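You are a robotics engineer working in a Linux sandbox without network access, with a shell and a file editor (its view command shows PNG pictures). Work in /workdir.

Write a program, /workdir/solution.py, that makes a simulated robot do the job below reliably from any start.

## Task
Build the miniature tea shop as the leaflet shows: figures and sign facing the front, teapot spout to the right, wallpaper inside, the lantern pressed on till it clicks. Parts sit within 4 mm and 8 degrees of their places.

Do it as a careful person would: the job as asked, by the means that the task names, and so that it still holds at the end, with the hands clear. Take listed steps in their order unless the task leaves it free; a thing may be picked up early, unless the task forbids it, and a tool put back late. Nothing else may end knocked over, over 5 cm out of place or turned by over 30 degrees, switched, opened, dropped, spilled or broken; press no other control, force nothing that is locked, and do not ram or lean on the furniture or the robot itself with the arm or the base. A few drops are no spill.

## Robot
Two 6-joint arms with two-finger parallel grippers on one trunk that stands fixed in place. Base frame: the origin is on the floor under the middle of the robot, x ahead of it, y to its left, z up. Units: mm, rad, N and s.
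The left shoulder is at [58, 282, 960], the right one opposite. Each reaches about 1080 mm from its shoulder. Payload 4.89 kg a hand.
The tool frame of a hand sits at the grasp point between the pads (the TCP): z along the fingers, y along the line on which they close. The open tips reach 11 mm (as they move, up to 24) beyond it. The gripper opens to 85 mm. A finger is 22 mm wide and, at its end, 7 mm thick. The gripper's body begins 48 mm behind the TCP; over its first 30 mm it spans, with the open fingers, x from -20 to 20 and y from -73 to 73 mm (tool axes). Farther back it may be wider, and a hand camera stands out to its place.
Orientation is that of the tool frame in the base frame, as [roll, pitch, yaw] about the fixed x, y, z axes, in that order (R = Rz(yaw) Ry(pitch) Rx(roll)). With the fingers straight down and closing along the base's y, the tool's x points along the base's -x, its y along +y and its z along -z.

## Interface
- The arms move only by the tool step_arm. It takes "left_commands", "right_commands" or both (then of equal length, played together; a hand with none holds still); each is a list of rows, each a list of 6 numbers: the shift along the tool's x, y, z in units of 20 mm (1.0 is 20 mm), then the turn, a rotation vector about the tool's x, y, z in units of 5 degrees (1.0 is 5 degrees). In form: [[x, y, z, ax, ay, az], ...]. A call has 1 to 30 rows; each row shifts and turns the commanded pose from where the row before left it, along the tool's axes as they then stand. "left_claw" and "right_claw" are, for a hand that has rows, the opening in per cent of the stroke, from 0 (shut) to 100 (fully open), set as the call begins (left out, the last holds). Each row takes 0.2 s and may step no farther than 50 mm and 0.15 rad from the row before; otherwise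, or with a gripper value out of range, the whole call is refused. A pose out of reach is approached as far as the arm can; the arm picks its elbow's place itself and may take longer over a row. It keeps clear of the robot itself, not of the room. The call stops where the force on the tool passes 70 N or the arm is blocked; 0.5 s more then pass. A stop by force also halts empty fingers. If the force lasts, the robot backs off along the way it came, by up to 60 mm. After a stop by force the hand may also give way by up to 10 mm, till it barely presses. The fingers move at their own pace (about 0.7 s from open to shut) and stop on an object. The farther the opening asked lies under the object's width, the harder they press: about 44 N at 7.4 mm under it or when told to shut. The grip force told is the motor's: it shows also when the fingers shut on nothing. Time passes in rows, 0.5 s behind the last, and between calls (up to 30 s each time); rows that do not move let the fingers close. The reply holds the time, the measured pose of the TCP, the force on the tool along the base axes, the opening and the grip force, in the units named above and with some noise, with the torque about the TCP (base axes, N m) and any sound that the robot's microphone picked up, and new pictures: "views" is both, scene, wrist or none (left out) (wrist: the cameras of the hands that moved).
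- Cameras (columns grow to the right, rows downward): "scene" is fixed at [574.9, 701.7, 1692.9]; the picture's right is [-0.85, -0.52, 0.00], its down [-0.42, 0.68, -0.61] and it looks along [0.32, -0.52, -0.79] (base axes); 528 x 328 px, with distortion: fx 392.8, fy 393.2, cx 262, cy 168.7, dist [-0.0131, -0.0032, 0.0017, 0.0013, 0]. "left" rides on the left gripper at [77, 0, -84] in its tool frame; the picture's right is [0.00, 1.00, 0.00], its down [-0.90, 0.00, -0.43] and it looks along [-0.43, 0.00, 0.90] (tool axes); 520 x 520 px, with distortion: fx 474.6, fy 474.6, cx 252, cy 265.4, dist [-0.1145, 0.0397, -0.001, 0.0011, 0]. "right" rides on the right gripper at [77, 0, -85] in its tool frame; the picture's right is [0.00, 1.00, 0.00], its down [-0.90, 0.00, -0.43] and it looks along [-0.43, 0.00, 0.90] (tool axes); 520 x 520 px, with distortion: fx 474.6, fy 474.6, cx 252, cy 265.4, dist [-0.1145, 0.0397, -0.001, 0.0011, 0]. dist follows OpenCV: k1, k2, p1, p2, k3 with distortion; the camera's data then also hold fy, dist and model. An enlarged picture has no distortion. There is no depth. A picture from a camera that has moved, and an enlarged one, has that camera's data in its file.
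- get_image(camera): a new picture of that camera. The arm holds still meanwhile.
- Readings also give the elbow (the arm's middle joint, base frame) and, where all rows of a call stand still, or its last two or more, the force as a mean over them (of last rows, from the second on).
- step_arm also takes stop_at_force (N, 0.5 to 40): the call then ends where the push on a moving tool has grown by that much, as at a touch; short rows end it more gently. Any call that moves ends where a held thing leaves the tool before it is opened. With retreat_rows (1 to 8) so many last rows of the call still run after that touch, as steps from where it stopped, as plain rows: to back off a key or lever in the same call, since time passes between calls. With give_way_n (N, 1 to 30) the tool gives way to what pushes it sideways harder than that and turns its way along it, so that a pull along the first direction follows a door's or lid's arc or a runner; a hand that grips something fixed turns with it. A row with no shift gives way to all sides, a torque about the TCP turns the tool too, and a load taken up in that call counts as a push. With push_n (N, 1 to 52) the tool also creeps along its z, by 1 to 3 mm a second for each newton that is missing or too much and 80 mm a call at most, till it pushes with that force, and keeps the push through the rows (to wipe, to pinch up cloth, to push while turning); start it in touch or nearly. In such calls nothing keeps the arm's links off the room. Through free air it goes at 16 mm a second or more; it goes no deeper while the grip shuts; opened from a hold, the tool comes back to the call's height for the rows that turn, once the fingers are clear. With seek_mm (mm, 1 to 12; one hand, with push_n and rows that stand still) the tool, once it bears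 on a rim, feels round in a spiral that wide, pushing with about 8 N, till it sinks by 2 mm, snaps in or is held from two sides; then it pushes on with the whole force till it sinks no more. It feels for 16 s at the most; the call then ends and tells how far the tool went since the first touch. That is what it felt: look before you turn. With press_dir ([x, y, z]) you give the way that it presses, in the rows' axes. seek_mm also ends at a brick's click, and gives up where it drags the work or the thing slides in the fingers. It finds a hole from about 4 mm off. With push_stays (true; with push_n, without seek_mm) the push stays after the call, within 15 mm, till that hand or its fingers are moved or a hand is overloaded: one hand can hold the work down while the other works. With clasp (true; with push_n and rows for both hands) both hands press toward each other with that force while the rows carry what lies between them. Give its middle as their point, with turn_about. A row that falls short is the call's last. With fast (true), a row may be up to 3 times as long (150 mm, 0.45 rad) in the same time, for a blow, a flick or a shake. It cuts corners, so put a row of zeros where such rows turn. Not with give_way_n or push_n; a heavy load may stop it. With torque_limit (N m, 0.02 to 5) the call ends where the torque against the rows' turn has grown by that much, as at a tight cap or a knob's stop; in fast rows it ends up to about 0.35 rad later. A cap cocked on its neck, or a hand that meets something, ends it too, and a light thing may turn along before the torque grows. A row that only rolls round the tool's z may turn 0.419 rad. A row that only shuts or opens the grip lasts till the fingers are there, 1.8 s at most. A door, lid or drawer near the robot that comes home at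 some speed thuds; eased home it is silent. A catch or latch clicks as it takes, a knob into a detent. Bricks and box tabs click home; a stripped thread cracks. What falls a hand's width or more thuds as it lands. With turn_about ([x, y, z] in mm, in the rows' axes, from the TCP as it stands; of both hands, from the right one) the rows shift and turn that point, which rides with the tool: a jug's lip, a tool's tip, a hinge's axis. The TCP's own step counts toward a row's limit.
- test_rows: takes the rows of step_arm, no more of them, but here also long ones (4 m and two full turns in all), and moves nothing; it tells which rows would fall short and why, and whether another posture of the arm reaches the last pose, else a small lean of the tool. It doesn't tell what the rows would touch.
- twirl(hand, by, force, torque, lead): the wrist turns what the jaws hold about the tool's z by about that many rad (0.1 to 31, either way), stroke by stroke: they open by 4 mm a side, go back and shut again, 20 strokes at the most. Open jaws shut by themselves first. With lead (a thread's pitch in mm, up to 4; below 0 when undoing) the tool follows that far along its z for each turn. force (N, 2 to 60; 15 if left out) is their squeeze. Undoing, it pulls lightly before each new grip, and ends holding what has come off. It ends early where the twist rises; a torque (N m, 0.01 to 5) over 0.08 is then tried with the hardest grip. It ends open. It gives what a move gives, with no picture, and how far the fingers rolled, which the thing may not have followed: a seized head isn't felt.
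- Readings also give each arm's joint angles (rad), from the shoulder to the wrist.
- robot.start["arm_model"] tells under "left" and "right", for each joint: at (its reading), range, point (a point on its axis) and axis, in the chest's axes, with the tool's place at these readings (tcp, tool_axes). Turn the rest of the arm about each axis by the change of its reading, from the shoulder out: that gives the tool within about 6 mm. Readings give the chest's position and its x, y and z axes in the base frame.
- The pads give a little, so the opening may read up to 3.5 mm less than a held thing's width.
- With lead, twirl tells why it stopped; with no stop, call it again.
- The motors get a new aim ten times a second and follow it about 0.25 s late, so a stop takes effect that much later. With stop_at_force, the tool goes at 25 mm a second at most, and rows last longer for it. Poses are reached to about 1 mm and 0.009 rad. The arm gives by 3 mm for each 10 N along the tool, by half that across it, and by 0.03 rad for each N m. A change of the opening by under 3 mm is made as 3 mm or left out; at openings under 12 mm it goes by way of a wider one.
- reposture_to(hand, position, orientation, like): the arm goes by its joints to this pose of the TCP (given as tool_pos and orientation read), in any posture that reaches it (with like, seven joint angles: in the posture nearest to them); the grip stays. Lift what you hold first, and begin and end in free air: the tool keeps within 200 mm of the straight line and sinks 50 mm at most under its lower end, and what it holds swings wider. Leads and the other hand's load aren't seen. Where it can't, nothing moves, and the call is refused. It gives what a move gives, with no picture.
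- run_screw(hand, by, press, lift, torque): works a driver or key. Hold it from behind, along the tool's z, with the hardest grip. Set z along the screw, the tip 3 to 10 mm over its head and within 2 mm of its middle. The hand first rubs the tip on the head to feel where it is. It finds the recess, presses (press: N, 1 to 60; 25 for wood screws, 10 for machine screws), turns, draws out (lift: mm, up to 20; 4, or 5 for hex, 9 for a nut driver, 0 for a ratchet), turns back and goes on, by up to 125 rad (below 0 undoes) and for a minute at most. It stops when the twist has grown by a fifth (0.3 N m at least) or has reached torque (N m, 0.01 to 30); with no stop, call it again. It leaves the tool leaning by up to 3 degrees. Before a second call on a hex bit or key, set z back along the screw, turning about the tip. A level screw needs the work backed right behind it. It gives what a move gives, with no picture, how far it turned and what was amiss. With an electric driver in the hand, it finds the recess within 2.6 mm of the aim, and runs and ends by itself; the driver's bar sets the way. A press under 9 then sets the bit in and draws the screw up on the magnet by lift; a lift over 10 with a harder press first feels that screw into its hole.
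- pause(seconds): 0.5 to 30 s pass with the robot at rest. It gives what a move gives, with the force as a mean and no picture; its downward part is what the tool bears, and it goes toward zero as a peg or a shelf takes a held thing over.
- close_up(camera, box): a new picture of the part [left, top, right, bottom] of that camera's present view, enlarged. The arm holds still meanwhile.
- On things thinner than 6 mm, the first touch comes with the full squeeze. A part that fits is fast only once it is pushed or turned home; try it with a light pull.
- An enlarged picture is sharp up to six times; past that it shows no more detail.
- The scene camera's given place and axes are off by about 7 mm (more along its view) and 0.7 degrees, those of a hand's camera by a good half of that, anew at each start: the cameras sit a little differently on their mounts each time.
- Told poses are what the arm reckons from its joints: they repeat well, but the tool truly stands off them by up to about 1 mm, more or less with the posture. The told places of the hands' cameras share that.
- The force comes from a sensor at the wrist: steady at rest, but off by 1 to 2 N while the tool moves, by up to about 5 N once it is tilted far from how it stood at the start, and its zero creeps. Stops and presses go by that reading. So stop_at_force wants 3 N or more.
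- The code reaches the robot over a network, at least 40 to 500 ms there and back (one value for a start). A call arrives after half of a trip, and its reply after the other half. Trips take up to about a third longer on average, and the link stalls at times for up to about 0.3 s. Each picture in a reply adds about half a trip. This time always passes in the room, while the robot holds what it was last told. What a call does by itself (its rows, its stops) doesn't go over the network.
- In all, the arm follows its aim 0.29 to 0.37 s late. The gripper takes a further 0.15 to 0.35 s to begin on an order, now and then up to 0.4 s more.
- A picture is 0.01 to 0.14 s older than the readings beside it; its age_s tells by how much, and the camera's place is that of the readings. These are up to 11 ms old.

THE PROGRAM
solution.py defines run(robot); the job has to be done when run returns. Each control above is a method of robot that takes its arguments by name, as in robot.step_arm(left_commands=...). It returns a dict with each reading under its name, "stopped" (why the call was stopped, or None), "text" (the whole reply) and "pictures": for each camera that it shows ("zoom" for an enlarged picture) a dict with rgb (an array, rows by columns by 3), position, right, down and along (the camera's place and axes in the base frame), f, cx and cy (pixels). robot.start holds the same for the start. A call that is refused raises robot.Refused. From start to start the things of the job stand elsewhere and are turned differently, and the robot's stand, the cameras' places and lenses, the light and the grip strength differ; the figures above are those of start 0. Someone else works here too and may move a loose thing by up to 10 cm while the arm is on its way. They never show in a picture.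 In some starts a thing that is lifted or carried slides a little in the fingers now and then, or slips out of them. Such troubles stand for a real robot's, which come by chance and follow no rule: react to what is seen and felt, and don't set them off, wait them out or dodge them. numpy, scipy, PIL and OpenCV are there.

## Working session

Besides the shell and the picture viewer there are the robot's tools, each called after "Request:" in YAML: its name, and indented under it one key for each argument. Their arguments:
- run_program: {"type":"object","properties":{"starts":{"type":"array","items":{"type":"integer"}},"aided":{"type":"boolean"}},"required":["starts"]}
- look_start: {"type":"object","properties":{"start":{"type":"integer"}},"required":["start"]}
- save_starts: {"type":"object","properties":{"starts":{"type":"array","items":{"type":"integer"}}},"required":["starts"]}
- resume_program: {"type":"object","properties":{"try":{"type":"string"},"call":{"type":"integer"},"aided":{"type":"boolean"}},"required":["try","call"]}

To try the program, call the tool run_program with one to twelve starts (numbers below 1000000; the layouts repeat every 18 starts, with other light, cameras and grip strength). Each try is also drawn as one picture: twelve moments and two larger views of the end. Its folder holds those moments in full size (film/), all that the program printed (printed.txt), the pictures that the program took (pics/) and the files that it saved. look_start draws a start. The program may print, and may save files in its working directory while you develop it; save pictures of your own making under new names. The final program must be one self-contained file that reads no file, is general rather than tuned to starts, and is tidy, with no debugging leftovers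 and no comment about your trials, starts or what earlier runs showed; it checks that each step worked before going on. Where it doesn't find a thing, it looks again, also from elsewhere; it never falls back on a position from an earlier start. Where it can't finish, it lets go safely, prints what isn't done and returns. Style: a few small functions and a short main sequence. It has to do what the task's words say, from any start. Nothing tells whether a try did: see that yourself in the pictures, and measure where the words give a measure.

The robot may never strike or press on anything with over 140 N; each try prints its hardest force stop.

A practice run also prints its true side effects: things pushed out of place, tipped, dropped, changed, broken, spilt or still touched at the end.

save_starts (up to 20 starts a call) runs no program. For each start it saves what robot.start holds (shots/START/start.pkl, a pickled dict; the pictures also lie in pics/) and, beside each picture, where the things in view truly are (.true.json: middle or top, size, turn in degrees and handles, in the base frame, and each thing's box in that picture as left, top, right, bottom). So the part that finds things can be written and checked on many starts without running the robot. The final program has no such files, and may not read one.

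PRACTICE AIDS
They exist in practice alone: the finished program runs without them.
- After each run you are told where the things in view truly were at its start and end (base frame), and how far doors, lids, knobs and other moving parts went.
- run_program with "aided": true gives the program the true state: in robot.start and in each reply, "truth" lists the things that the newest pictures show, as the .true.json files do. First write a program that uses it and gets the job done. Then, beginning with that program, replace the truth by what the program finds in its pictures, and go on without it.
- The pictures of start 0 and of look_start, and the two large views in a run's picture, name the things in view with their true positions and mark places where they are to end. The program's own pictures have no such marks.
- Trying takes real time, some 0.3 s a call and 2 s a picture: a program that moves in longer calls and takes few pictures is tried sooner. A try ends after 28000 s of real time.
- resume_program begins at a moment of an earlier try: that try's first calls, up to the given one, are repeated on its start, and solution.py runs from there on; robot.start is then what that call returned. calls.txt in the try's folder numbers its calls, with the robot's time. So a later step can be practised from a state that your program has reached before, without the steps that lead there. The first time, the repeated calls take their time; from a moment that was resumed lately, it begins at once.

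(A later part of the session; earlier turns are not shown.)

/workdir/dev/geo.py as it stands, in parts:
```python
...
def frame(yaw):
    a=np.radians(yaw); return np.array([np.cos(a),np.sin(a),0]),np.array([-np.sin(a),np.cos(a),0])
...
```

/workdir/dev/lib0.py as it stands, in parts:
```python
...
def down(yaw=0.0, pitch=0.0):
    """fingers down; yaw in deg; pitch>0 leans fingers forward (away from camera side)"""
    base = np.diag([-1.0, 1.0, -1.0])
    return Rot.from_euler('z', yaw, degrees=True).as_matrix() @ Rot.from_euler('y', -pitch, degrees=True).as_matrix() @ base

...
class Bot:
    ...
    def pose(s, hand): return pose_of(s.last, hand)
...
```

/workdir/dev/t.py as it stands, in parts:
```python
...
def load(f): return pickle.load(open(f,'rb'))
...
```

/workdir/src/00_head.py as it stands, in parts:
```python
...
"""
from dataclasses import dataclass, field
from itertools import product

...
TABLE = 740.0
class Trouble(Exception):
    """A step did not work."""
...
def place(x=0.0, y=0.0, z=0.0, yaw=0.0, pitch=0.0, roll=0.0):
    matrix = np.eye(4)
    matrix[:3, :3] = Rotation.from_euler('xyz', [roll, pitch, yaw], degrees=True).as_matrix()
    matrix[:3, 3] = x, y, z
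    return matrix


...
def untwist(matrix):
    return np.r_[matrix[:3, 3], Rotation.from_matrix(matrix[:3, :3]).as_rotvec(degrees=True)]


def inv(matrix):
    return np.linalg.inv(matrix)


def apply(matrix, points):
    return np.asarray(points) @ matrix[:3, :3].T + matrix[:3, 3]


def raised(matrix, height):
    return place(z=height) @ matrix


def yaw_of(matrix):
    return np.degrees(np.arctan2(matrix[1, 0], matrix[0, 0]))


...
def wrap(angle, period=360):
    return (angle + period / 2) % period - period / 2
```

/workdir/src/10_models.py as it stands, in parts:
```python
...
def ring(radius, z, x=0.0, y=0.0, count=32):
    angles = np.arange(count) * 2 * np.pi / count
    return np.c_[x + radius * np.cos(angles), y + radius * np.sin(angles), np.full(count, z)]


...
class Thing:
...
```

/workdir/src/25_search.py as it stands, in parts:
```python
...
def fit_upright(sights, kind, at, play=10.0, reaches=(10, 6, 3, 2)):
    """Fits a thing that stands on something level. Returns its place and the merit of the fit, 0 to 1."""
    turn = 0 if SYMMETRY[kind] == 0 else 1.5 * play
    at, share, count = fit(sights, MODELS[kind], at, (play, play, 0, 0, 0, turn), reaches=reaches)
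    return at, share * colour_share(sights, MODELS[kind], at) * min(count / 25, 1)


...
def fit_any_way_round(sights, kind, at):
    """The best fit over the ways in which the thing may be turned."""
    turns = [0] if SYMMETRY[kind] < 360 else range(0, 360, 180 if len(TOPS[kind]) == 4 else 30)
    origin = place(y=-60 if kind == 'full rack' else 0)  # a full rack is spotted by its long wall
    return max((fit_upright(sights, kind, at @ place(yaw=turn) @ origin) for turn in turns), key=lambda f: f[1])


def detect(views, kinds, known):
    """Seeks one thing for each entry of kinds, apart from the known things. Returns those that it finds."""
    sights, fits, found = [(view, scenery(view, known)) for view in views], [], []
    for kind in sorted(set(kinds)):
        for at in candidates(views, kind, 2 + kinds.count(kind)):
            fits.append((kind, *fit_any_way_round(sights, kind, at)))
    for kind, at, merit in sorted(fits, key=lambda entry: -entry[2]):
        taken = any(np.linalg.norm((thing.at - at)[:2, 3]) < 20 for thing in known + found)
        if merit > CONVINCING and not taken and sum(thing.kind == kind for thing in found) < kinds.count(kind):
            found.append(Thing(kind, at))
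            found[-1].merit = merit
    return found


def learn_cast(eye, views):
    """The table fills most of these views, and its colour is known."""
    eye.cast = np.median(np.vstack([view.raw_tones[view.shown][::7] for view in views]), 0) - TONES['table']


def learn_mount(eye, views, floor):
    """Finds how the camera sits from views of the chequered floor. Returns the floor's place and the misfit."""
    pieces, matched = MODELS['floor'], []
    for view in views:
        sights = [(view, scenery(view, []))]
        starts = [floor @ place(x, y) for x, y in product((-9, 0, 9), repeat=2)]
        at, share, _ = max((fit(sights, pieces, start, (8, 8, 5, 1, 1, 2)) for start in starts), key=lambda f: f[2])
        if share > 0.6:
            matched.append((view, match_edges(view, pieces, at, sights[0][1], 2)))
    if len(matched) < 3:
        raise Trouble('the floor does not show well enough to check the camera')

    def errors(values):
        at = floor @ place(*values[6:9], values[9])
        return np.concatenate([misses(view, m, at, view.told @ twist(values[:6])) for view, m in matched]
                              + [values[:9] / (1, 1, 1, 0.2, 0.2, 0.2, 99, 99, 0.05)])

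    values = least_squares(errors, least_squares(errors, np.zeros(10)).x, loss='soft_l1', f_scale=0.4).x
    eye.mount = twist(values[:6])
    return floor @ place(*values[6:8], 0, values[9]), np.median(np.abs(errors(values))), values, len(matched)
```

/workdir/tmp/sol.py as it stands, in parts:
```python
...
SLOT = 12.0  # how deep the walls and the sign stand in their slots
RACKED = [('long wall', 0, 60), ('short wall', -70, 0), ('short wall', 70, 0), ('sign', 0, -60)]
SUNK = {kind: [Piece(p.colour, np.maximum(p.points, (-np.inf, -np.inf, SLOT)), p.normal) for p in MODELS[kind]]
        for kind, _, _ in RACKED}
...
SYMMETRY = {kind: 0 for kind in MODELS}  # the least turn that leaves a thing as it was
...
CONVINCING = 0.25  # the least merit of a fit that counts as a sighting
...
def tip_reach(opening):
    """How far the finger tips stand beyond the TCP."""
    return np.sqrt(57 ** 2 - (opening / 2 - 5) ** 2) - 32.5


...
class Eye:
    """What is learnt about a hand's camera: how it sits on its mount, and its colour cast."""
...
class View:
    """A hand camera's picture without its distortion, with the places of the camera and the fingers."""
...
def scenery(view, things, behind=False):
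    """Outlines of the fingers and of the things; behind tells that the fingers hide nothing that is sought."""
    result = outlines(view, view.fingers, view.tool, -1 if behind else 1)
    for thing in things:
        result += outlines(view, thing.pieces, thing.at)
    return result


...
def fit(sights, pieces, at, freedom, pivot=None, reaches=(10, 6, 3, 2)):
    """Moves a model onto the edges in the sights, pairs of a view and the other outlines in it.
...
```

```bash
cd /workdir; cat > src/30_arm.py <<'E'
# ---------------------------------------------------------------- arms

DOWN = place(pitch=180)
STROKE = 85.0
STILL = [0.0] * 6


def hand_pose(x, y, z, yaw, tilt, roll=0.0):
    """Fingers down and camera toward -x, then tilted about the closing line (tips toward +x), then turned."""
    return place(x, y, z, yaw, -tilt, roll) @ DOWN


def posture(side, poses):
    """For tool poses: the spare reach, the wrist's bend, the last joint's angle and the arm's bearing."""
    mirror = np.array([1, side, 1])
    axes = poses[:, :3, :3] * mirror * mirror[:, None]
    wrist = poses[:, :3, 3] * mirror - (60, 420, 960) - 242 * axes[:, :, 2]
    bearing = np.arctan2(wrist[:, 1], wrist[:, 0]) + np.arcsin(134 / np.hypot(wrist[:, 0], wrist[:, 1]).clip(134))
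    ahead = np.c_[np.cos(bearing), np.sin(bearing), 0 * bearing]
    link = np.cross(axes[:, :, 2], np.cross((0, 0, 1), ahead))
    bend = np.linalg.norm(link, axis=1)
    link /= bend[:, None]
    end = wrist - 100 * link
    roll = np.arctan2(-(link * axes[:, :, 1]).sum(1), -(link * axes[:, :, 0]).sum(1))
    return 817 - np.hypot((end * ahead).sum(1), end[:, 2]), bend, roll, bearing


def reachable(side, poses, spare=8.0, roll_limit=2.92):
    reach, bend, roll, _ = posture(side, np.reshape(poses, (-1, 4, 4)))
    return (reach > spare) & (reach < 600) & (bend > 0.35) & (np.abs(roll) < roll_limit)


class Arm:
    def __init__(self, robot, name):
        self.robot, self.name, self.side = robot, name, 1 if name == 'left' else -1
        self.eye, self.reply, self.base = Eye(), robot.start, np.array([60.0, 420.0 * self.side])

    def reading(self, name):
        return np.array(self.reply[f'{self.name}_{name}'], float)

    @property
    def tool(self):
        roll, pitch, yaw = np.degrees(self.reading('orientation'))
        return place(*self.reading('tool_pos'), yaw, pitch, roll)

    @property
    def opening(self):
        return float(self.reading('opening'))

    def send(self, rows, opening=None, **options):
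        """Plays the rows. Returns why they were stopped, or None."""
        if opening is not None:
            options[f'{self.name}_claw'] = float(np.clip(100 * opening / STROKE, 0, 100))
        for first in range(0, len(rows), 30):
            self.reply = self.robot.step_arm(**{f'{self.name}_commands': rows[first:first + 30]}, **options)
            if self.reply['stopped']:
                break
        return self.reply['stopped']

    def follow(self, poses, **options):
        poses = [self.tool] + list(poses)
        rows = [(untwist(inv(a) @ b) / (20, 20, 20, 5, 5, 5)).tolist() for a, b in zip(poses, poses[1:])]
        return self.send(rows + [STILL], **options)

    def coordinates(self, pose):
        """The arguments of hand_pose, with the yaw counted as far round as the last joint has to turn."""
        roll, pitch, yaw = Rotation.from_matrix((pose @ DOWN)[:3, :3]).as_euler('xyz', degrees=True)
        _, _, last, bearing = posture(self.side, pose[None])
        about = self.side * np.degrees(last + bearing)[0]
        return np.r_[pose[:3, 3], about + wrap(yaw - about), -pitch, roll]

    def path(self, corners, step):
        """Poses along straight lines between poses, drawn in toward the shoulder where the reach ends."""
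        corners, poses = [self.coordinates(corner) for corner in corners], []
        for a, b in zip(corners, corners[1:]):
            count = int(max(np.linalg.norm((b - a)[:3]) / step, np.linalg.norm((b - a)[3:]) / 7)) + 1
            poses += [hand_pose(*point) for point in np.linspace(a, b, count + 1)[1:]]
        poses = np.array(poses)
        for _ in range(3):
            inward = self.base - poses[:, :2, 3]
            lack = (3 - posture(self.side, poses)[0]).clip(0)
            poses[:, :2, 3] += inward * (lack / np.linalg.norm(inward, axis=1))[:, None]
        return poses

    def go(self, goal, step=30.0, **options):
        return self.follow(self.path([self.tool, goal], step), **options)

    def settle(self, goal):
        """Takes out what a move has left over."""
        for _ in range(3):
            error = untwist(inv(self.tool) @ goal)
            if np.linalg.norm(error[:3]) < 0.3 and np.linalg.norm(error[3:]) < 0.12:
                break
            self.go(goal)

    def grip(self, opening):
        self.send([STILL] * 3, opening)

    def look(self):
        picture = self.robot.get_image(camera=self.name)['pictures'][self.name]
        return View(picture, self.eye, self.tool, self.opening)


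E
cat > src/40_plan.py <<'E'
# ---------------------------------------------------------------- planning

HOVER = 60.0  # how far over a grip or a seat the hand stops to look
ROOM = ((200, 1400), (-900, 1000))  # the part of the room that the height map covers
TILTS = (0, 12, -12, 20, -20, 28, -28, 35, -35, 42, -42)


@dataclass
class Hold:
    """A way to hold a thing: its width there, the pads' contact in it, and how far from the tips that lies."""
    width: float
    z: float
    depth: float
    yaws: tuple = tuple(range(0, 360, 10))
    xs: tuple = (0,)
    cost: float = 0.0


ALONG, ACROSS = (0, 180), (90, 270)  # yaws at which the fingers close along a thing's y, and along its x


def near(yaws, spread):
    return tuple((yaw + turn) % 360 for yaw in yaws for turn in range(-spread, spread + 1, 10))


def head_holds(z):
    return [Hold(36, z, 8, near(ACROSS, 20)), Hold(36, z, 8, near(ACROSS, 50), cost=1)]


HOLDS = {
    'urn': [Hold(30, 30, 12)], 'cat': head_holds(38), 'rabbit': head_holds(38), 'frog': head_holds(37),
    'dresser': [Hold(52, 58, 14, ACROSS), Hold(24, 58, 14, ALONG)],
    'counter': [Hold(32, 24, 10, ALONG), Hold(8, 38.5, 4, xs=(-38, 38), cost=5)],
    'cake': [Hold(26, 11.5, 7)], 'stool': [Hold(26, 11.5, 7)], 'table': [Hold(44, 32, 8)],
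    'teapot': [Hold(24, 11.5, 7, near(ALONG, 10)), Hold(24, 11.5, 7, near(ALONG, 40), cost=1)],
    'plant pot': [Hold(32, 20, 8)], 'lamp post': [Hold(17, 65, 10)], 'bush': [Hold(34, 10, 5)],
    'lantern': [Hold(28, 11.5, 7)], 'long wall': [Hold(8, 114, 14, ALONG, (0, -20, 20, -40, 40))],
    'short wall': [Hold(8, 120, 14, ALONG)], 'sign': [Hold(5, 35, 9, ALONG)],
    'awning': [Hold(52, 7, 4.5, ALONG)], 'floor': [Hold(8, 6.5, 4.5, ALONG), Hold(40, 6.5, 4.5, ACROSS, cost=0.3)]}


@dataclass
class Plan:
    """Who takes a thing how, and where it goes; grip is the tool's place in the thing's frame."""
    cost: float
    arm: Arm
    width: float
    grip: np.ndarray
    goal: np.ndarray


@lru_cache(None)
def grips(kind):
    """For each hold of a kind: its width, and the tool's places in the thing's frame with their costs."""
    result = []
    for hold in HOLDS[kind]:
        choices = np.array(list(product(hold.xs, hold.yaws, TILTS)), float)
        poses = np.array([hand_pose(x, 6 * (kind == 'floor'), hold.z, yaw, tilt)
                          @ place(-np.clip(tilt / 5, -6, 6), 0, hold.depth - tip_reach(hold.width))
                          for x, yaw, tilt in choices])
        costs = hold.cost + abs(choices[:, 0]) / 60 + (choices[:, 2] / 32) ** 2 + (choices[:, 2] > 0) * 0.3
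        result.append((hold.width, poses, costs))
    return result


def crust(xs, ys, zs, step):
    """Points on the faces of a box."""
    grid = np.array(list(product(*(np.linspace(*ends, int(abs(ends[1] - ends[0]) / step) + 2)
                                   for ends in (xs, ys, zs)))))
    return grid[np.isin(grid[:, 0], xs) | np.isin(grid[:, 2], zs[1:])]


@lru_cache(None)
def hand_points(opening):
    """Points on the fingers, the gripper, its camera and the wrist, in the tool's frame."""
    half, tip = opening / 2, tip_reach(opening)
    finger = np.vstack([crust((-11, 11), (half, half + 7), (tip - 37, tip), 6),
                        crust((-7, 7), (half + 10, half + 13), (tip - 37, tip - 6), 7),
                        crust((-14, 14), (half, half + 32), (tip - 52, tip - 41), 8),
                        crust((-14, 14), (half + 24, half + 44), (-78, tip - 56), 9)])
    return np.vstack([finger, finger * (1, -1, 1), crust((-20, 20), (-40, 40), (-100, -48), 10),
                      crust((-54, -29), (-18, 18), (-122, -85), 10), crust((62, 100), (-24, 24), (-119, -83), 10),
                      *(ring(radius, z, count=20) for radius, z in ((40, -103), (42, -135), (48, -170), (75, -242)))])


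def footprint(thing):
    points = apply(thing.at, np.vstack([piece.points for piece in thing.pieces]))
    return cv2.convexHull(points[:, :2].astype(np.float32))[:, 0]


class Terrain:
    """The height of what stands on the table, widened by several margins."""
    MARGINS = (1, 2, 4, 14)

    def __init__(self, things):
        self.corner = np.array(ROOM)[:, 0]
        heights = np.full(np.ptp(ROOM, axis=1)[::-1], TABLE, np.float32)
        heights += (3 * (np.arange(*ROOM[0]) - 1115)).clip(0, 280)  # the leaflet
        bodies = [apply(thing.at, piece.points) for thing in things for piece in thing.pieces if not piece.normal]
        for points in sorted(bodies, key=lambda points: points[:, 2].max()):
            hull = cv2.convexHull(np.round((points[:, :2] - self.corner) * 16).astype(np.int32))
            cv2.fillConvexPoly(heights, hull, float(points[:, 2].max()), shift=4)
        self.maps = [cv2.dilate(heights, cv2.getStructuringElement(cv2.MORPH_ELLIPSE, (2 * margin + 1,) * 2))
                     for margin in self.MARGINS]

    def depths(self, poses, points):
        """For each margin and pose: how deep the points dip into the terrain."""
        spots = poses[:, :3, :3] @ points.T + poses[:, :3, 3:]
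        x, y = (np.clip(spots[:, i] - ROOM[i][0] + 0.5, 0, ROOM[i][1] - ROOM[i][0] - 1).astype(int) for i in (0, 1))
        return np.array([(heights[y, x] - spots[:, 2]).max(1) for heights in self.maps])

    def costs(self, arm, poses, openings, rise=HOVER):
        """The cost of each tool pose: infinite where the arm does not reach or the hand has no room."""
        costs, able = np.full(len(poses), np.inf), reachable(arm.side, poses) & reachable(arm.side, raised(poses, rise))
        if able.any():
            tight = self.depths(poses[able], np.vstack([hand_points(opening) for opening in openings])) > -1
            spare = posture(arm.side, raised(poses[able], rise))[0]
            costs[able] = np.where(tight[0], np.inf, 1.5 * tight[1] + 0.7 * tight[2] + (30 - spare).clip(0) / 40)
        return costs


def best_plan(arms, thing, goal, before, after, rises=(HOVER, HOVER)):
    """The cheapest way to take a thing from its place to the goal in one grip, or None."""
    plans, symmetry = [], SYMMETRY[thing.kind]
    for arm, (width, poses, costs) in product(arms, grips(thing.kind)):
        taking = costs + before.costs(arm, thing.at @ poses, (width + 12,), rises[0])
        if np.isinf(taking).all():
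            continue
        goals = [goal, goal @ place(yaw=180)] if symmetry == 180 else [goal]
        for end in goals:
            putting = after.costs(arm, end @ poses, (width, width + 8), rises[1])
            partners = np.arange(len(poses))
            if symmetry == 0:
                alike = np.abs(poses[:, None, 2] - poses[None, :, 2]).max(2) < 1e-6
                partners = np.where(alike, putting, np.inf).argmin(1)
                putting = np.where(alike, putting, np.inf).min(1)
            best = np.argmin(taking + putting)
            plans.append(Plan((taking + putting)[best], arm, width, poses[best],
                              end @ poses[partners[best]] @ inv(poses[best])))
    return min((plan for plan in plans if plan.cost < np.inf), key=lambda plan: plan.cost, default=None)


E
sed -i 's/^from dataclasses import dataclass, field/from dataclasses import dataclass\nfrom functools import lru_cache/' src/00_head.py
cd dev; cat > t7.py <<'E'
from t import *
L=load('/workdir/tmp/lay0.pkl')
rob=NS(start={}); arms=[Arm(rob,'left'),Arm(rob,'right')]
print(len(hand_points(40)))
SM=['urn','cat','dresser','counter','cake','teapot','stool','table','frog','rabbit','plant pot','lamp post','bush']
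for i in range(18):
    th=[Thing(k,a) for k,a in L[i] if k in SM+['floor']]
    t0=time.time(); T=Terrain(th); s=''
    for t in th:
        c=min((cs+T.costs(a,t.at@p,(w+12,))).min() for a in arms for w,p,cs in grips(t.kind))
        if c>1: s+=f' {t.kind}{t.at[:2,3]}{yaw_of(t.at):.0f}:{c:.1f}'
    print(i,round(time.time()-t0,1),s)
E
python t7.py
```

```text
796
0 0.4  dresser[1075. -378.]-174:1.5 counter[1048. -241.]111:6.4
1 0.2 
2 0.2  counter[ 995. -298.]78:1.2
3 0.2  dresser[1085. -312.]-65:1.7
4 0.2  counter[1044. -175.]-98:6.4 cake[1034.   42.]-46:1.9
5 0.2 
6 0.2  counter[1017. -221.]109:6.1
7 0.2 
8 0.2  cake[1023.  -88.]79:1.2
9 0.2 
10 0.2 
11 0.2  counter[996. -96.]162:1.1 bush[1054. -208.]-67:1.2
12 0.2  counter[ 973. -154.]-99:1.2
13 0.2 
14 0.2 
15 0.2  dresser[1000.  -32.]-148:1.2 urn[1067.  250.]123:1.2
16 0.2  counter[ 983. -269.]-89:5.8
17 0.2  table[1037.  -94.]117:1.4
```

```bash
cd /workdir; python - <<'E'
s=open('src/40_plan.py').read()
s=s.replace('''    xs: tuple = (0,)
    cost: float = 0.0
''','''    spots: tuple = ((0, 0),)
    lowest: float = 2.5  # the least height of the pads
    cost: float = 0.0
''')
a=s.index("HOLDS = {"); b=s.index("@dataclass\nclass Plan")
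s=s[:a]+'''ROUGH = 6  # the cost of a hold that serves only to bring a thing nearer
HOLDS = {
    'urn': [Hold(30, 30, 12)], 'cat': head_holds(38), 'rabbit': head_holds(38), 'frog': head_holds(37),
    'dresser': [Hold(52, 58, 14, ACROSS), Hold(24, 58, 14, ALONG)],
    'counter': [Hold(32, 24, 10, ALONG), Hold(8, 36, 4, spots=((-38, 0), (38, 0)), lowest=32.5, cost=ROUGH)],
    'cake': [Hold(26, 10, 7)], 'stool': [Hold(26, 10, 7)], 'table': [Hold(44, 32, 8)],
    'teapot': [Hold(24, 10, 7, near(ALONG, 10)), Hold(24, 10, 7, near(ALONG, 40), cost=1)],
    'plant pot': [Hold(32, 20, 8)], 'lamp post': [Hold(17, 65, 10)], 'bush': [Hold(34, 9, 6)],
    'lantern': [Hold(28, 11, 7)], 'long wall': [Hold(8, 114, 14, ALONG, tuple((x, 0) for x in range(-40, 41, 20)))],
    'short wall': [Hold(8, 120, 14, ALONG)], 'sign': [Hold(5, 35, 9, ALONG)],
    'awning': [Hold(52, 6, 4.5, ALONG, lowest=2)],
    'floor': [Hold(8, 6, 4.5, ALONG, ((0, 6),), 2), Hold(40, 6, 4.5, ACROSS, ((0, 6),), 2, cost=0.3)]}


'''+s[b:]
a=s.index("        choices = np.array(list(product(hold.xs"); b=s.index("    return result\n\n\ndef crust")
s=s[:a]+'''        tip, poses, costs = tip_reach(hold.width), [], []
        for spot, yaw, tilt in product(hold.spots, hold.yaws, TILTS):
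            pose = hand_pose(*spot, hold.z, yaw, tilt) @ place(-np.clip(tilt / 5, -6, 6), 0, hold.depth - tip)
            poses.append(raised(pose, max(0, hold.lowest - apply(pose, [(-11, 0, tip), (11, 0, tip)])[:, 2].min())))
            costs.append(hold.cost + abs(spot[0]) / 60 + (tilt / 32) ** 2 + 0.3 * (tilt > 0))
        result.append((hold.width, np.array(poses), np.array(costs)))
'''+s[b:]
s=s.replace('''class Terrain:''','''def outline_of(*polygons, margin=0.0):
    """The convex outline around the polygons."""
    points = np.vstack(polygons)[:, None] + ring(margin, 0, count=12)[:, :2]
    return cv2.convexHull(points.reshape(-1, 2).astype(np.float32))[:, 0]


def overlap(a, b):
    return cv2.intersectConvexConvex(a, b)[0] > 0


def distance_to(polygon, point):
    """Negative inside."""
    return -cv2.pointPolygonTest(polygon, (float(point[0]), float(point[1])), True)


def underside(thing):
    """Points along a thing's footprint, at the height of its lowest point."""
    corners = footprint(thing)
    rim = np.vstack([np.linspace(a, b, int(np.linalg.norm(b - a) / 8) + 2)
                     for a, b in zip(corners, np.roll(corners, 1, 0))])
    lowest = min(apply(thing.at, piece.points)[:, 2].min() for piece in thing.pieces)
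    return np.c_[rim, np.full(len(rim), lowest)]


class Terrain:''')
s=s.replace('''    points = apply(thing.at, np.vstack([piece.points for piece in thing.pieces]))
    return cv2.convexHull(points[:, :2].astype(np.float32))[:, 0]''','''    return outline_of(*(apply(thing.at, piece.points)[:, :2] for piece in thing.pieces))''')
s=s.replace("def best_plan(arms, thing, goal, before, after, rises=(HOVER, HOVER)):","def best_plan(arms, thing, goal, before, after, rises=(HOVER, HOVER)):")
s+='''def reach_cost(arm, kind, at, rise):
    """The cost of the best grip on a thing at this place, by the arm's reach alone."""
    best = np.inf
    for _, poses, costs in grips(kind):
        able = reachable(arm.side, at @ poses, 14) & reachable(arm.side, raised(at @ poses, rise), 14)
        best = min(best, costs[able].min(initial=np.inf))
    return best


def viewpoint(arm, target, distance, yaws, terrain):
    """The most upright pose with one of these yaws from which the arm's camera looks at the target, or None."""
    aim = place(*-(CAMERA + distance * SIGHT))
    poses = np.array([hand_pose(*target, yaw, tilt) @ aim for tilt in TILTS + (50, 58) for yaw in yaws])
    able = reachable(arm.side, poses, 15) & (terrain.depths(poses, hand_points(60))[-1] < -15)
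    return poses[able.argmax()] if able.any() else None


'''
s=s.replace("TILTS = (","CAMERA, SIGHT = np.array([77, 0, -84.5]), np.array([-0.43, 0, 0.903])  # in the tool's frame\nTILTS = (")
open('src/40_plan.py','w').write(s)
s=open('src/25_search.py').read()
s=s.replace("    return floor @ place(*values[6:8], 0, values[9]), np.median(np.abs(errors(values))), values, len(matched)","    return floor @ place(*values[6:8], 0, values[9])").replace("Returns the floor's place and the misfit.","Returns the floor's place.").replace("            found[-1].merit = merit\n","")
open('src/25_search.py','w').write(s)
E
cat > src/50_shop.py <<'E'
# ---------------------------------------------------------------- the job

@dataclass
class Step:
    """A part and its seat in the floor's frame; engage is how far it slides on; rise, how high it comes in."""
    kind: str
    seat: np.ndarray
    engage: float = 9.0
    rise: float = HOVER


LEAFLET = [
    Step('urn', place(80, 54)), Step('cat', place(0, 52)), Step('dresser', place(-78, 55)),
    Step('counter', place(0, 6)), Step('cake', place(38, 6, 31)), Step('teapot', place(-38, 6, 31)),
    Step('stool', place(-108, -60)), Step('table', place(-62, -60)), Step('stool', place(-16, -60)),
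    Step('frog', place(-108, -60, 18)), Step('rabbit', place(-16, -60, 18)),
    Step('plant pot', place(52, -64)), Step('lamp post', place(112, -64)),
    Step('bush', place(52, -64, 32)), Step('lantern', place(112, -64, 66)),
    Step('long wall', place(0, 82, -SLOT), SLOT, 100), Step('short wall', place(-126, 42, -SLOT, 90), SLOT, 100),
    Step('short wall', place(126, 42, -SLOT, -90), SLOT, 100),
    Step('awning', place(0, 42, 114), 10, 40), Step('sign', place(0, 42, 112), SLOT, 40)]
ON_TABLE = [step.kind for step in LEAFLET if step.kind not in SUNK]
SURVEY = {'right': ((860, -390, 540, 155, -25), (860, -130, 540, 175, -25), (950, -200, 480, 10, 12)),
          'left': ((860, 450, 540, -150, -25), (860, 170, 540, -170, -25), (960, 380, 520, 0, 20))}


class Workshop:
    def __init__(self, robot):
        self.right, self.left = self.arms = Arm(robot, 'right'), Arm(robot, 'left')
        self.things, self.fitted = [], []
        self.floor = self.rack = self.table = None

    # ---- moving about

    def others(self, *but):
        return [thing for thing in self.things if thing not in but]

    def travel(self, arm, goal, load=None, opening=None):
        """Goes up, across everything on the table, and down."""
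        points = hand_points(round(arm.opening if opening is None else opening))
        if load:
            points = np.vstack([points, apply(inv(arm.tool), underside(load))])
        level = max(arm.tool[2, 3], goal[2, 3])
        ends = [raised(pose, level - pose[2, 3]) for pose in (arm.tool, goal)]
        dip = Terrain(self.others(load)).depths(arm.path(ends, 8), points)[-1].max()
        ends = [raised(pose, max(0, dip + 15)) for pose in ends]
        stopped = arm.follow(arm.path([arm.tool, ends[0], ends[0], ends[1], ends[1], goal], 35), opening=opening)
        if stopped or np.linalg.norm((arm.tool - goal)[:3, 3]) > 10:
            raise Trouble(f'the {arm.name} hand did not get through: {stopped}')

    def park(self, arm):
        pose = hand_pose(480, 560 * arm.side, 1080, 0, 0)
        if np.linalg.norm((arm.tool - pose)[:3, 3]) > 20:
            self.travel(arm, pose)

    def call_up(self, arm):
        """Gets the other arm out of this one's way."""
        self.park(self.left if arm is self.right else self.right)

    # ---- looking

    def views_of(self, arm, target, distance, yaw_sets, count):
        """Up to count pictures of a point, one for each set of yaws that the arm can manage."""
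        self.call_up(arm)
        terrain = Terrain(self.things)
        poses = [viewpoint(arm, target, distance, yaws, terrain) for yaws in yaw_sets]
        views = []
        for pose in sorted([pose for pose in poses if pose is not None][:count], key=lambda p: arm.coordinates(p)[3]):
            self.travel(arm, pose, opening=STROKE)
            views.append(arm.look())
        return views

    def overview(self, arm):
        self.call_up(arm)
        views = []
        for x, y, distance, yaw, tilt in SURVEY[arm.name]:
            self.travel(arm, hand_pose(x, y, TABLE, yaw, tilt) @ place(*-(CAMERA + distance * SIGHT)), opening=STROKE)
            views.append(arm.look())
        return views

    def survey(self):
        """Finds the floor, checks both cameras on it, and then finds all else."""
        views = []
        for arm in self.arms:
            views += self.overview(arm)
            learn_cast(arm.eye, views[-3:-1])
        self.things = detect(views, ['floor'], [])
        if not self.things:
            raise Trouble('the shop floor is not to be seen')
        self.floor = self.things[0]
        for arm in self.arms[::-1]:
            yaws = [near([yaw * arm.side], 20) for yaw in (20, -40, -100, -165, 90)]
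            close = self.views_of(arm, self.floor.at[:3, 3], 330, yaws, 5)
            self.floor.at = learn_mount(arm.eye, close, self.floor.at)
            views += close
        self.things += detect(views, ON_TABLE + ['full rack'], self.things)
        self.table = outline_of(*map(footprint, self.things))
        for full in [thing for thing in self.things if thing.kind == 'full rack']:
            self.rack = Thing('rack', full.at)
            self.things = self.others(full) + [self.rack] + [Thing(kind, full.at @ place(x, y, -SLOT), True)
                                                             for kind, x, y in RACKED]

    def refit(self, thing, views, play=4.0):
        """Corrects a thing's place by the views. Tells whether it is there."""
        sights = [(view, scenery(view, self.others(thing))) for view in views]
        at, merit = fit_upright(sights, thing.kind, thing.at, play, (12, 6, 3, 2))
        if merit > CONVINCING:
            thing.at = at
        return merit > CONVINCING

    def study(self, arm, thing):
        """Looks at a thing from several sides to tell which way it faces."""
        yaws = [near([yaw * arm.side], 30) for yaw in (0, -120, 120, -180, -60)]
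        views = self.views_of(arm, apply(thing.at, (0, 0, 30)), 210, yaws, 3)
        at, merit = fit_any_way_round([(view, scenery(view, self.others(thing))) for view in views], thing.kind,
                                      thing.at)
        if merit < CONVINCING:
            raise Trouble(f'the {thing.kind} is not where it was')
        thing.at = at

    # ---- taking and putting

    def nearest_arm(self, thing):
        return min(self.arms, key=lambda arm: np.linalg.norm(arm.base - thing.at[:2, 3]))

    def seize(self, thing, plan):
        """Closes the fingers on a thing where it stands."""
        arm = plan.arm
        self.call_up(arm)
        self.travel(arm, raised(thing.at @ plan.grip, HOVER), opening=plan.width + 12)
        planned = thing.at
        if not self.refit(thing, [arm.look()]) or np.linalg.norm((thing.at - planned)[:2, 3]) > 6:
            raise Trouble(f'the {thing.kind} is not where it was')
        pose = thing.at @ plan.grip
        arm.go(raised(pose, 35))
        arm.settle(raised(pose, 35))
        if arm.go(pose, step=5, stop_at_force=6):
            raise Trouble(f'something is in the way to the {thing.kind}')
        arm.settle(pose)
        arm.grip(0)
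        if not plan.width - 5 < arm.opening < plan.width + 3:
            raise Trouble(f'the fingers did not close on the {thing.kind}')

    def take(self, thing, plan):
        """Lifts a thing. Returns its place in the tool's frame."""
        arm = plan.arm
        self.seize(thing, plan)
        view = arm.look()
        sights = [(view, scenery(view, self.others(thing), behind=True))]
        turn = 4 * (SYMMETRY[thing.kind] > 0)
        thing.at = fit(sights, thing.pieces, thing.at, (1.5, 1.5, 0, 0, 0, turn))[0]
        held = inv(arm.tool) @ thing.at
        arm.go(raised(arm.tool, 15), step=5)
        arm.go(raised(arm.tool, HOVER - 15))
        thing.at, thing.sunk = arm.tool @ held, False
        return held

    def inspect(self, arm, thing, held):
        """Checks on the floor below and on the thing in the fingers. Returns the latter's place in the tool's frame."""
        view, thing.at = arm.look(), arm.tool @ held
        fixtures = scenery(view, self.others(self.floor))
        at, share, count = fit([(view, fixtures)], self.floor.pieces, self.floor.at, (3, 3, 0.7, 0.15, 0.15, 1))
        sights = [(view, scenery(view, self.others(thing), behind=True))]
        now, share2, _ = fit(sights, thing.pieces, thing.at, (2, 0.5, 2, 1, 4, 2), arm.tool)
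        return at, held

    def lower(self, arm, pose, engage):
        """Slides the held thing onto its seat. Returns how much too high it stopped."""
        arm.go(raised(pose, engage + 3), step=15)
        arm.settle(raised(pose, engage + 3))
        arm.go(raised(pose, -2), step=1.5, stop_at_force=7)
        return arm.tool[2, 3] - pose[2, 3]

    def let_go(self, arm, width):
        arm.grip(width + 8)
        arm.go(raised(arm.tool, 20), step=7)
        arm.go(raised(arm.tool, HOVER - 20))

    def carry(self, thing, plan, step=None):
        """Moves a thing by a plan: to a free spot on the table, or with a step into its seat."""
        arm = plan.arm
        seat = inv(self.floor.at) @ plan.goal
        held = self.take(thing, plan)
        self.travel(arm, raised(plan.goal @ inv(held), HOVER if step else 20), thing)
        if step:
            floor, held = self.inspect(arm, thing, held)
            plan.goal = floor @ seat
        self.lower(arm, plan.goal @ inv(held), step.engage if step else 0)
        thing.at, thing.sunk = arm.tool @ held, thing.kind in SUNK
        self.let_go(arm, plan.width)
        thing.at = self.floor.at @ seat if step else plan.goal
        self.refit(thing, [arm.look()])

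    # ---- making room and getting within reach

    def free_spots(self, thing, keep_off=()):
        """Points on the table with room for the thing and the fingers; those near both arms come first."""
        radius = max(np.linalg.norm(piece.points[:, :2], axis=1).max() for piece in thing.pieces)
        taken = [footprint(other) for other in self.others(thing)] + list(keep_off)
        low, high = self.table.min(0), self.table.max(0)
        spots = []
        for spot in product(np.arange(low[0], high[0], 15), np.arange(low[1], high[1], 15)):
            room = min(distance_to(polygon, spot) for polygon in taken) - radius
            if room > 15 and distance_to(self.table, spot) < -min(radius, 30):
                reach = np.linalg.norm(self.nearest_arm(thing).base - spot)
                spots.append((max(reach - 860, 0) / 2 + max(35 - room, 0) * 4
                              + np.linalg.norm(spot - thing.at[:2, 3]) / 10, spot))
        return [spot for _, spot in sorted(spots)]

    def relay_plan(self, thing, step=None, keep_off=()):
        """A plan that puts a thing on a free spot; with a step, one from where it can be taken to its seat."""
        before, after = Terrain(self.things), Terrain(self.others(thing))
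        spots = self.free_spots(thing, keep_off)
        if step:
            arm = min(self.arms, key=lambda arm: reach_cost(arm, thing.kind, self.floor.at @ step.seat, step.rise))
            spots.sort(key=lambda spot: int(max(max(np.linalg.norm(a.base - spot) for a in
                                                    (arm, self.nearest_arm(thing))) - 860, 0) / 30))
        plans = []
        for spot in spots[:60:3]:
            for turn in range(0, SYMMETRY[thing.kind] or 1, 45):
                goal = place(*spot, TABLE, yaw_of(thing.at) + turn)
                plan = best_plan(self.arms, thing, goal, before, after, (HOVER, HOVER))
                onward = plan and step and best_plan(self.arms, Thing(thing.kind, plan.goal), self.floor.at @ step.seat,
                                                     after, after, (HOVER, step.rise))
                if plan and (not step or onward and onward.cost < ROUGH):
                    plans.append((plan.cost + (onward.cost if step else 0) + (turn > 0) * 0.1, plan))
            if plans:
                return min(plans, key=lambda entry: entry[0])[1]
        raise Trouble(f'no way to move the {thing.kind}')

    def swept(self, slab, shift, margin):
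        return outline_of(footprint(slab), footprint(slab) + shift, margin=margin)

    def slide(self, slab, handle, shift):
        """Clears the way, then draws the floor or the rack over the table by something fixed in it."""
        riders = [thing for thing in self.things if thing is slab or thing.sunk and thing not in self.fitted
                  and slab is self.rack]
        lane = self.swept(slab, shift, 10)
        for thing in self.things:
            if thing.kind in ON_TABLE and thing not in self.fitted and overlap(footprint(thing), lane):
                self.carry(thing, self.relay_plan(thing, keep_off=[lane]))
        terrain = Terrain(self.things)
        plan = best_plan(self.arms, handle, place(*shift) @ handle.at, terrain, Terrain([]), (HOVER, HOVER))
        if not plan:
            raise Trouble(f'no grip to draw the {slab.kind} by')
        self.seize(handle, plan)
        start = plan.arm.tool
        plan.arm.go(place(*shift) @ start, step=6, stop_at_force=25)
        plan.arm.send([STILL] * 2)
        for thing in riders:
            thing.at = place(*(plan.arm.tool - start)[:2, 3]) @ thing.at
        self.let_go(plan.arm, plan.width)
        self.refit(slab, [plan.arm.look()])

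    def floor_shift(self):
        """The shift of the floor that brings all seats within reach with the least to be cleared away."""
        loose = [(footprint(thing), 3 if thing.kind == 'awning' else 1) for thing in self.things
                 if thing.kind in ON_TABLE]
        rack, rack_lane = footprint(self.rack), self.swept(self.rack, (-110, 0), 5)
        gap = min(6, min(distance_to(a, corner) for a, b in permutations([rack, footprint(self.floor)])
                         for corner in b) - 1)
        options = []
        for shift in product(range(0, -221, -10), range(-120, 151, 15)):
            moved = Thing('floor', place(*shift) @ self.floor.at)
            if (overlap(self.swept(self.floor, shift, gap), rack)
                    or footprint(moved)[:, 0].min() < self.table[:, 0].min()):
                continue
            lane = self.swept(self.floor, shift, 10)
            cost = any(shift) * (1 + np.hypot(*shift) / 300 + sum(n for shape, n in loose if overlap(shape, lane)))
            cost += 3 * overlap(footprint(moved), rack_lane)
            for step in LEAFLET:
                seat = moved.at @ step.seat
                if step.kind in SUNK or step.kind == 'awning':
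                    cost += 2 * reach_cost(self.left, step.kind, seat, step.rise)
                else:
                    cost += min(1.5, (max(np.linalg.norm(self.right.base - seat[:2, 3]) - 890, 0) / 130) ** 2)
            options.append((cost, shift))
        return np.array(min(options)[1], float)

    def rack_shift(self):
        """The shift of the rack that brings the walls within reach."""
        options = []
        for shift in product(range(0, -171, -10), range(-30, 91, 15)):
            lane = self.swept(self.rack, shift, 5)
            if any(shift) and overlap(lane, footprint(self.floor)):
                continue
            cost = any(shift) * (1 + np.hypot(*shift) / 300 + 3 * any(
                overlap(self.swept(self.rack, shift, 10), footprint(thing)) for thing in self.things
                if thing.kind == 'awning'))
            cost += sum(2 * reach_cost(self.left, thing.kind, place(*shift) @ thing.at, HOVER)
                        for thing in self.things if thing.sunk)
            options.append((cost, shift))
        return np.array(min(options)[1], float)

    # ---- the steps

    def loose(self, kind):
        return [thing for thing in self.things if thing.kind == kind and thing not in self.fitted]

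    def direct_plan(self, thing, step):
        plan = best_plan(self.arms, thing, self.floor.at @ step.seat, Terrain(self.things),
                         Terrain(self.others(thing)), (HOVER, step.rise))
        return plan if plan and plan.cost < ROUGH else None

    def install(self, step):
        thing = self.loose(step.kind)[0]
        if step.kind in ('cat', 'frog', 'rabbit', 'dresser', 'teapot'):
            self.study(self.nearest_arm(thing), thing)
        plan = self.direct_plan(thing, step)
        if not plan:
            self.carry(thing, self.relay_plan(thing, step))
            plan = self.direct_plan(thing, step)
        self.carry(thing, plan, step)
        self.fitted.append(thing)


def run(robot):
    shop = Workshop(robot)
    shop.survey()
    shift = shop.floor_shift()
    if shift.any():
        shop.slide(shop.floor, shop.floor, shift)
    for step in LEAFLET[:15]:
        shop.install(step)
    for arm in shop.arms:
        shop.park(arm)
E
sed -i 's/^from itertools import product/from itertools import permutations, product/' src/00_head.py
cd dev; cat > t8.py <<'E'
from t import *
L=load('/workdir/tmp/lay0.pkl')
rob=NS(start={})
for a in (Arm(rob,'right'),Arm(rob,'left')):
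    P=np.array([hand_pose(x,y,TABLE,yaw,tilt)@place(*-(CAMERA+d*SIGHT)) for x,y,d,yaw,tilt in SURVEY[a.name]]+[hand_pose(480, 560 * a.side, 1080, 0, 0)])
    print(P[:,:3,3].round().tolist(),reachable(a.side,P),posture(a.side,P)[0])
def shop_of(i):
    s=Workshop(rob); th=[Thing(k,a) for k,a in L[i] if k!='lantern']
    w=[t for t in th if t.kind=='long wall'][0]; th.remove(w)
    s.rack=Thing('rack',w.at@place(0,-60,12)); s.floor=[t for t in th if t.kind=='floor'][0]
    for t in th:
        if t.kind=='awning' and i in(1,6,7,15): t.at=place(720,400,740,85)
    s.things=th+[s.rack]+[Thing(k,s.rack.at@place(x,y,-12),True) for k,x,y in RACKED]
    s.table=outline_of(*map(footprint,s.things)); return s
if __name__=='__main__':
  for i in range(18):
    t0=time.time(); s=shop_of(i); sh=s.floor_shift(); lane=s.swept(s.floor,sh,10)
    bl=[t.kind for t in s.things if t.kind in ON_TABLE and overlap(footprint(t),lane)] if sh.any() else []
    s.floor.at=place(*sh)@s.floor.at
    rs=s.rack_shift()
    print(i,sh,s.floor.at[:2,3],bl,[round(float(reach_cost(s.left,st.kind,s.floor.at@st.seat,st.rise)),1) for st in LEAFLET[15:]],'rack',rs,[round(float(reach_cost(s.left,t.kind,place(*rs)@t.at,60)),1) for t in s.things if t.sunk],round(time.time()-t0,1))
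E
python t8.py
```

```text
[[833.0, -377.0, 1171.0], [830.0, -127.0, 1171.0], [754.0, -235.0, 1054.0], [480.0, -560.0, 1080.0]] [ True  True  True  True] [117.16  76.51 179.57 332.54]
[[834.0, 435.0, 1171.0], [831.0, 165.0, 1171.0], [691.0, 380.0, 1052.0], [480.0, 560.0, 1080.0]] [ True  True  True  True] [116.39  84.95 293.83 332.54]
0 [-150.   45.] [758. 149.] ['stool', 'cat', 'awning'] [0.0, 0.0, 0.0, 0.0, 0.0] rack [-70.   0.] [0.0, 0.0, 0.0, 0.0] 1.8
1 [-110.    0.] [754. -40.] ['urn', 'bush'] [0.1, 0.0, 0.8, 0.0, 0.0] rack [-100.    0.] [0.0, 0.0, 0.0, 0.0] 1.4
2 [ -10. -120.] [810. -73.] ['teapot', 'table'] [0.4, 0.0, inf, 0.4, 0.4] rack [-50.   0.] [0.0, 0.0, 0.0, 0.0] 1.3
3 [-60. -15.] [837. 134.] ['stool'] [0.8, 0.0, 0.1, 0.0, 0.0] rack [-50.   0.] [0.0, 0.0, 0.0, 0.0] 1.7
4 [-130.   45.] [760. 105.] ['urn', 'table'] [0.0, 0.0, 0.0, 0.0, 0.0] rack [-40.   0.] [0.0, 0.0, 0.0, 0.0] 1.9
5 [-190.   15.] [729.  46.] ['counter', 'cake', 'table'] [0.0, 0.0, 0.0, 0.0, 0.0] rack [-30.   0.] [0.0, 0.0, 0.0, 0.0] 2.1
6 [-50.   0.] [806.  49.] [] [0.1, 0.8, 0.0, 0.0, 0.0] rack [-110.   90.] [0.0, 0.0, 0.0, 0.0] 1.5
7 [-160.    0.] [747.  91.] ['urn', 'plant pot', 'bush'] [0.0, 0.0, 0.0, 0.0, 0.0] rack [0. 0.] [0.0, 0.0, 0.0, 0.0] 1.7
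8 [-140.   30.] [743.  77.] ['lamp post'] [0.0, 0.0, 0.0, 0.0, 0.0] rack [-60.   0.] [0.0, 0.0, 0.0, 0.0] 1.7
9 [-140.   30.] [749.  24.] ['urn', 'table', 'bush'] [0.0, 0.0, 0.1, 0.0, 0.0] rack [-70.   0.] [0.0, 0.0, 0.0, 0.0] 1.6
10 [0. 0.] [794.  64.] [] [0.0, 1.7, 0.0, 0.0, 0.0] rack [-90.   0.] [0.0, 0.0, 0.0, 0.0] 1.2
11 [-120.  -30.] [795.  96.] ['stool'] [0.1, 0.0, 0.1, 0.0, 0.0] rack [0. 0.] [0.0, 0.0, 0.0, 0.0] 2.0
12 [-120.  -15.] [783.  40.] ['urn', 'stool'] [0.0, 1.2, 0.0, 0.0, 0.0] rack [0. 0.] [0.1, 0.0, 0.0, 0.0] 1.8
13 [-70. -15.] [787.  96.] [] [0.0, 0.0, 0.1, 0.0, 0.0] rack [0. 0.] [0.0, 0.0, 0.0, 0.0] 1.5
14 [-40. -30.] [778.  64.] [] [0.0, 0.0, 0.0, 0.0, 0.0] rack [-50. -15.] [0.1, 0.0, 0.0, 0.0] 1.6
15 [-70. -75.] [806.  80.] ['plant pot', 'cat'] [0.4, 0.0, 0.1, 0.0, 0.0] rack [0. 0.] [0.0, 0.0, 0.0, 0.0] 1.9
16 [ -70. -120.] [788. -65.] ['urn', 'plant pot', 'frog'] [0.3, 0.0, inf, 0.0, 0.0] rack [-20.   0.] [0.0, 0.0, 0.0, 0.0] 1.5
17 [ -50. -120.] [777. -99.] ['counter', 'urn', 'teapot', 'plant pot'] [0.0, 0.0, inf, 0.0, 0.0] rack [-40.   0.] [0.0, 0.0, 0.0, 0.0] 1.6
```

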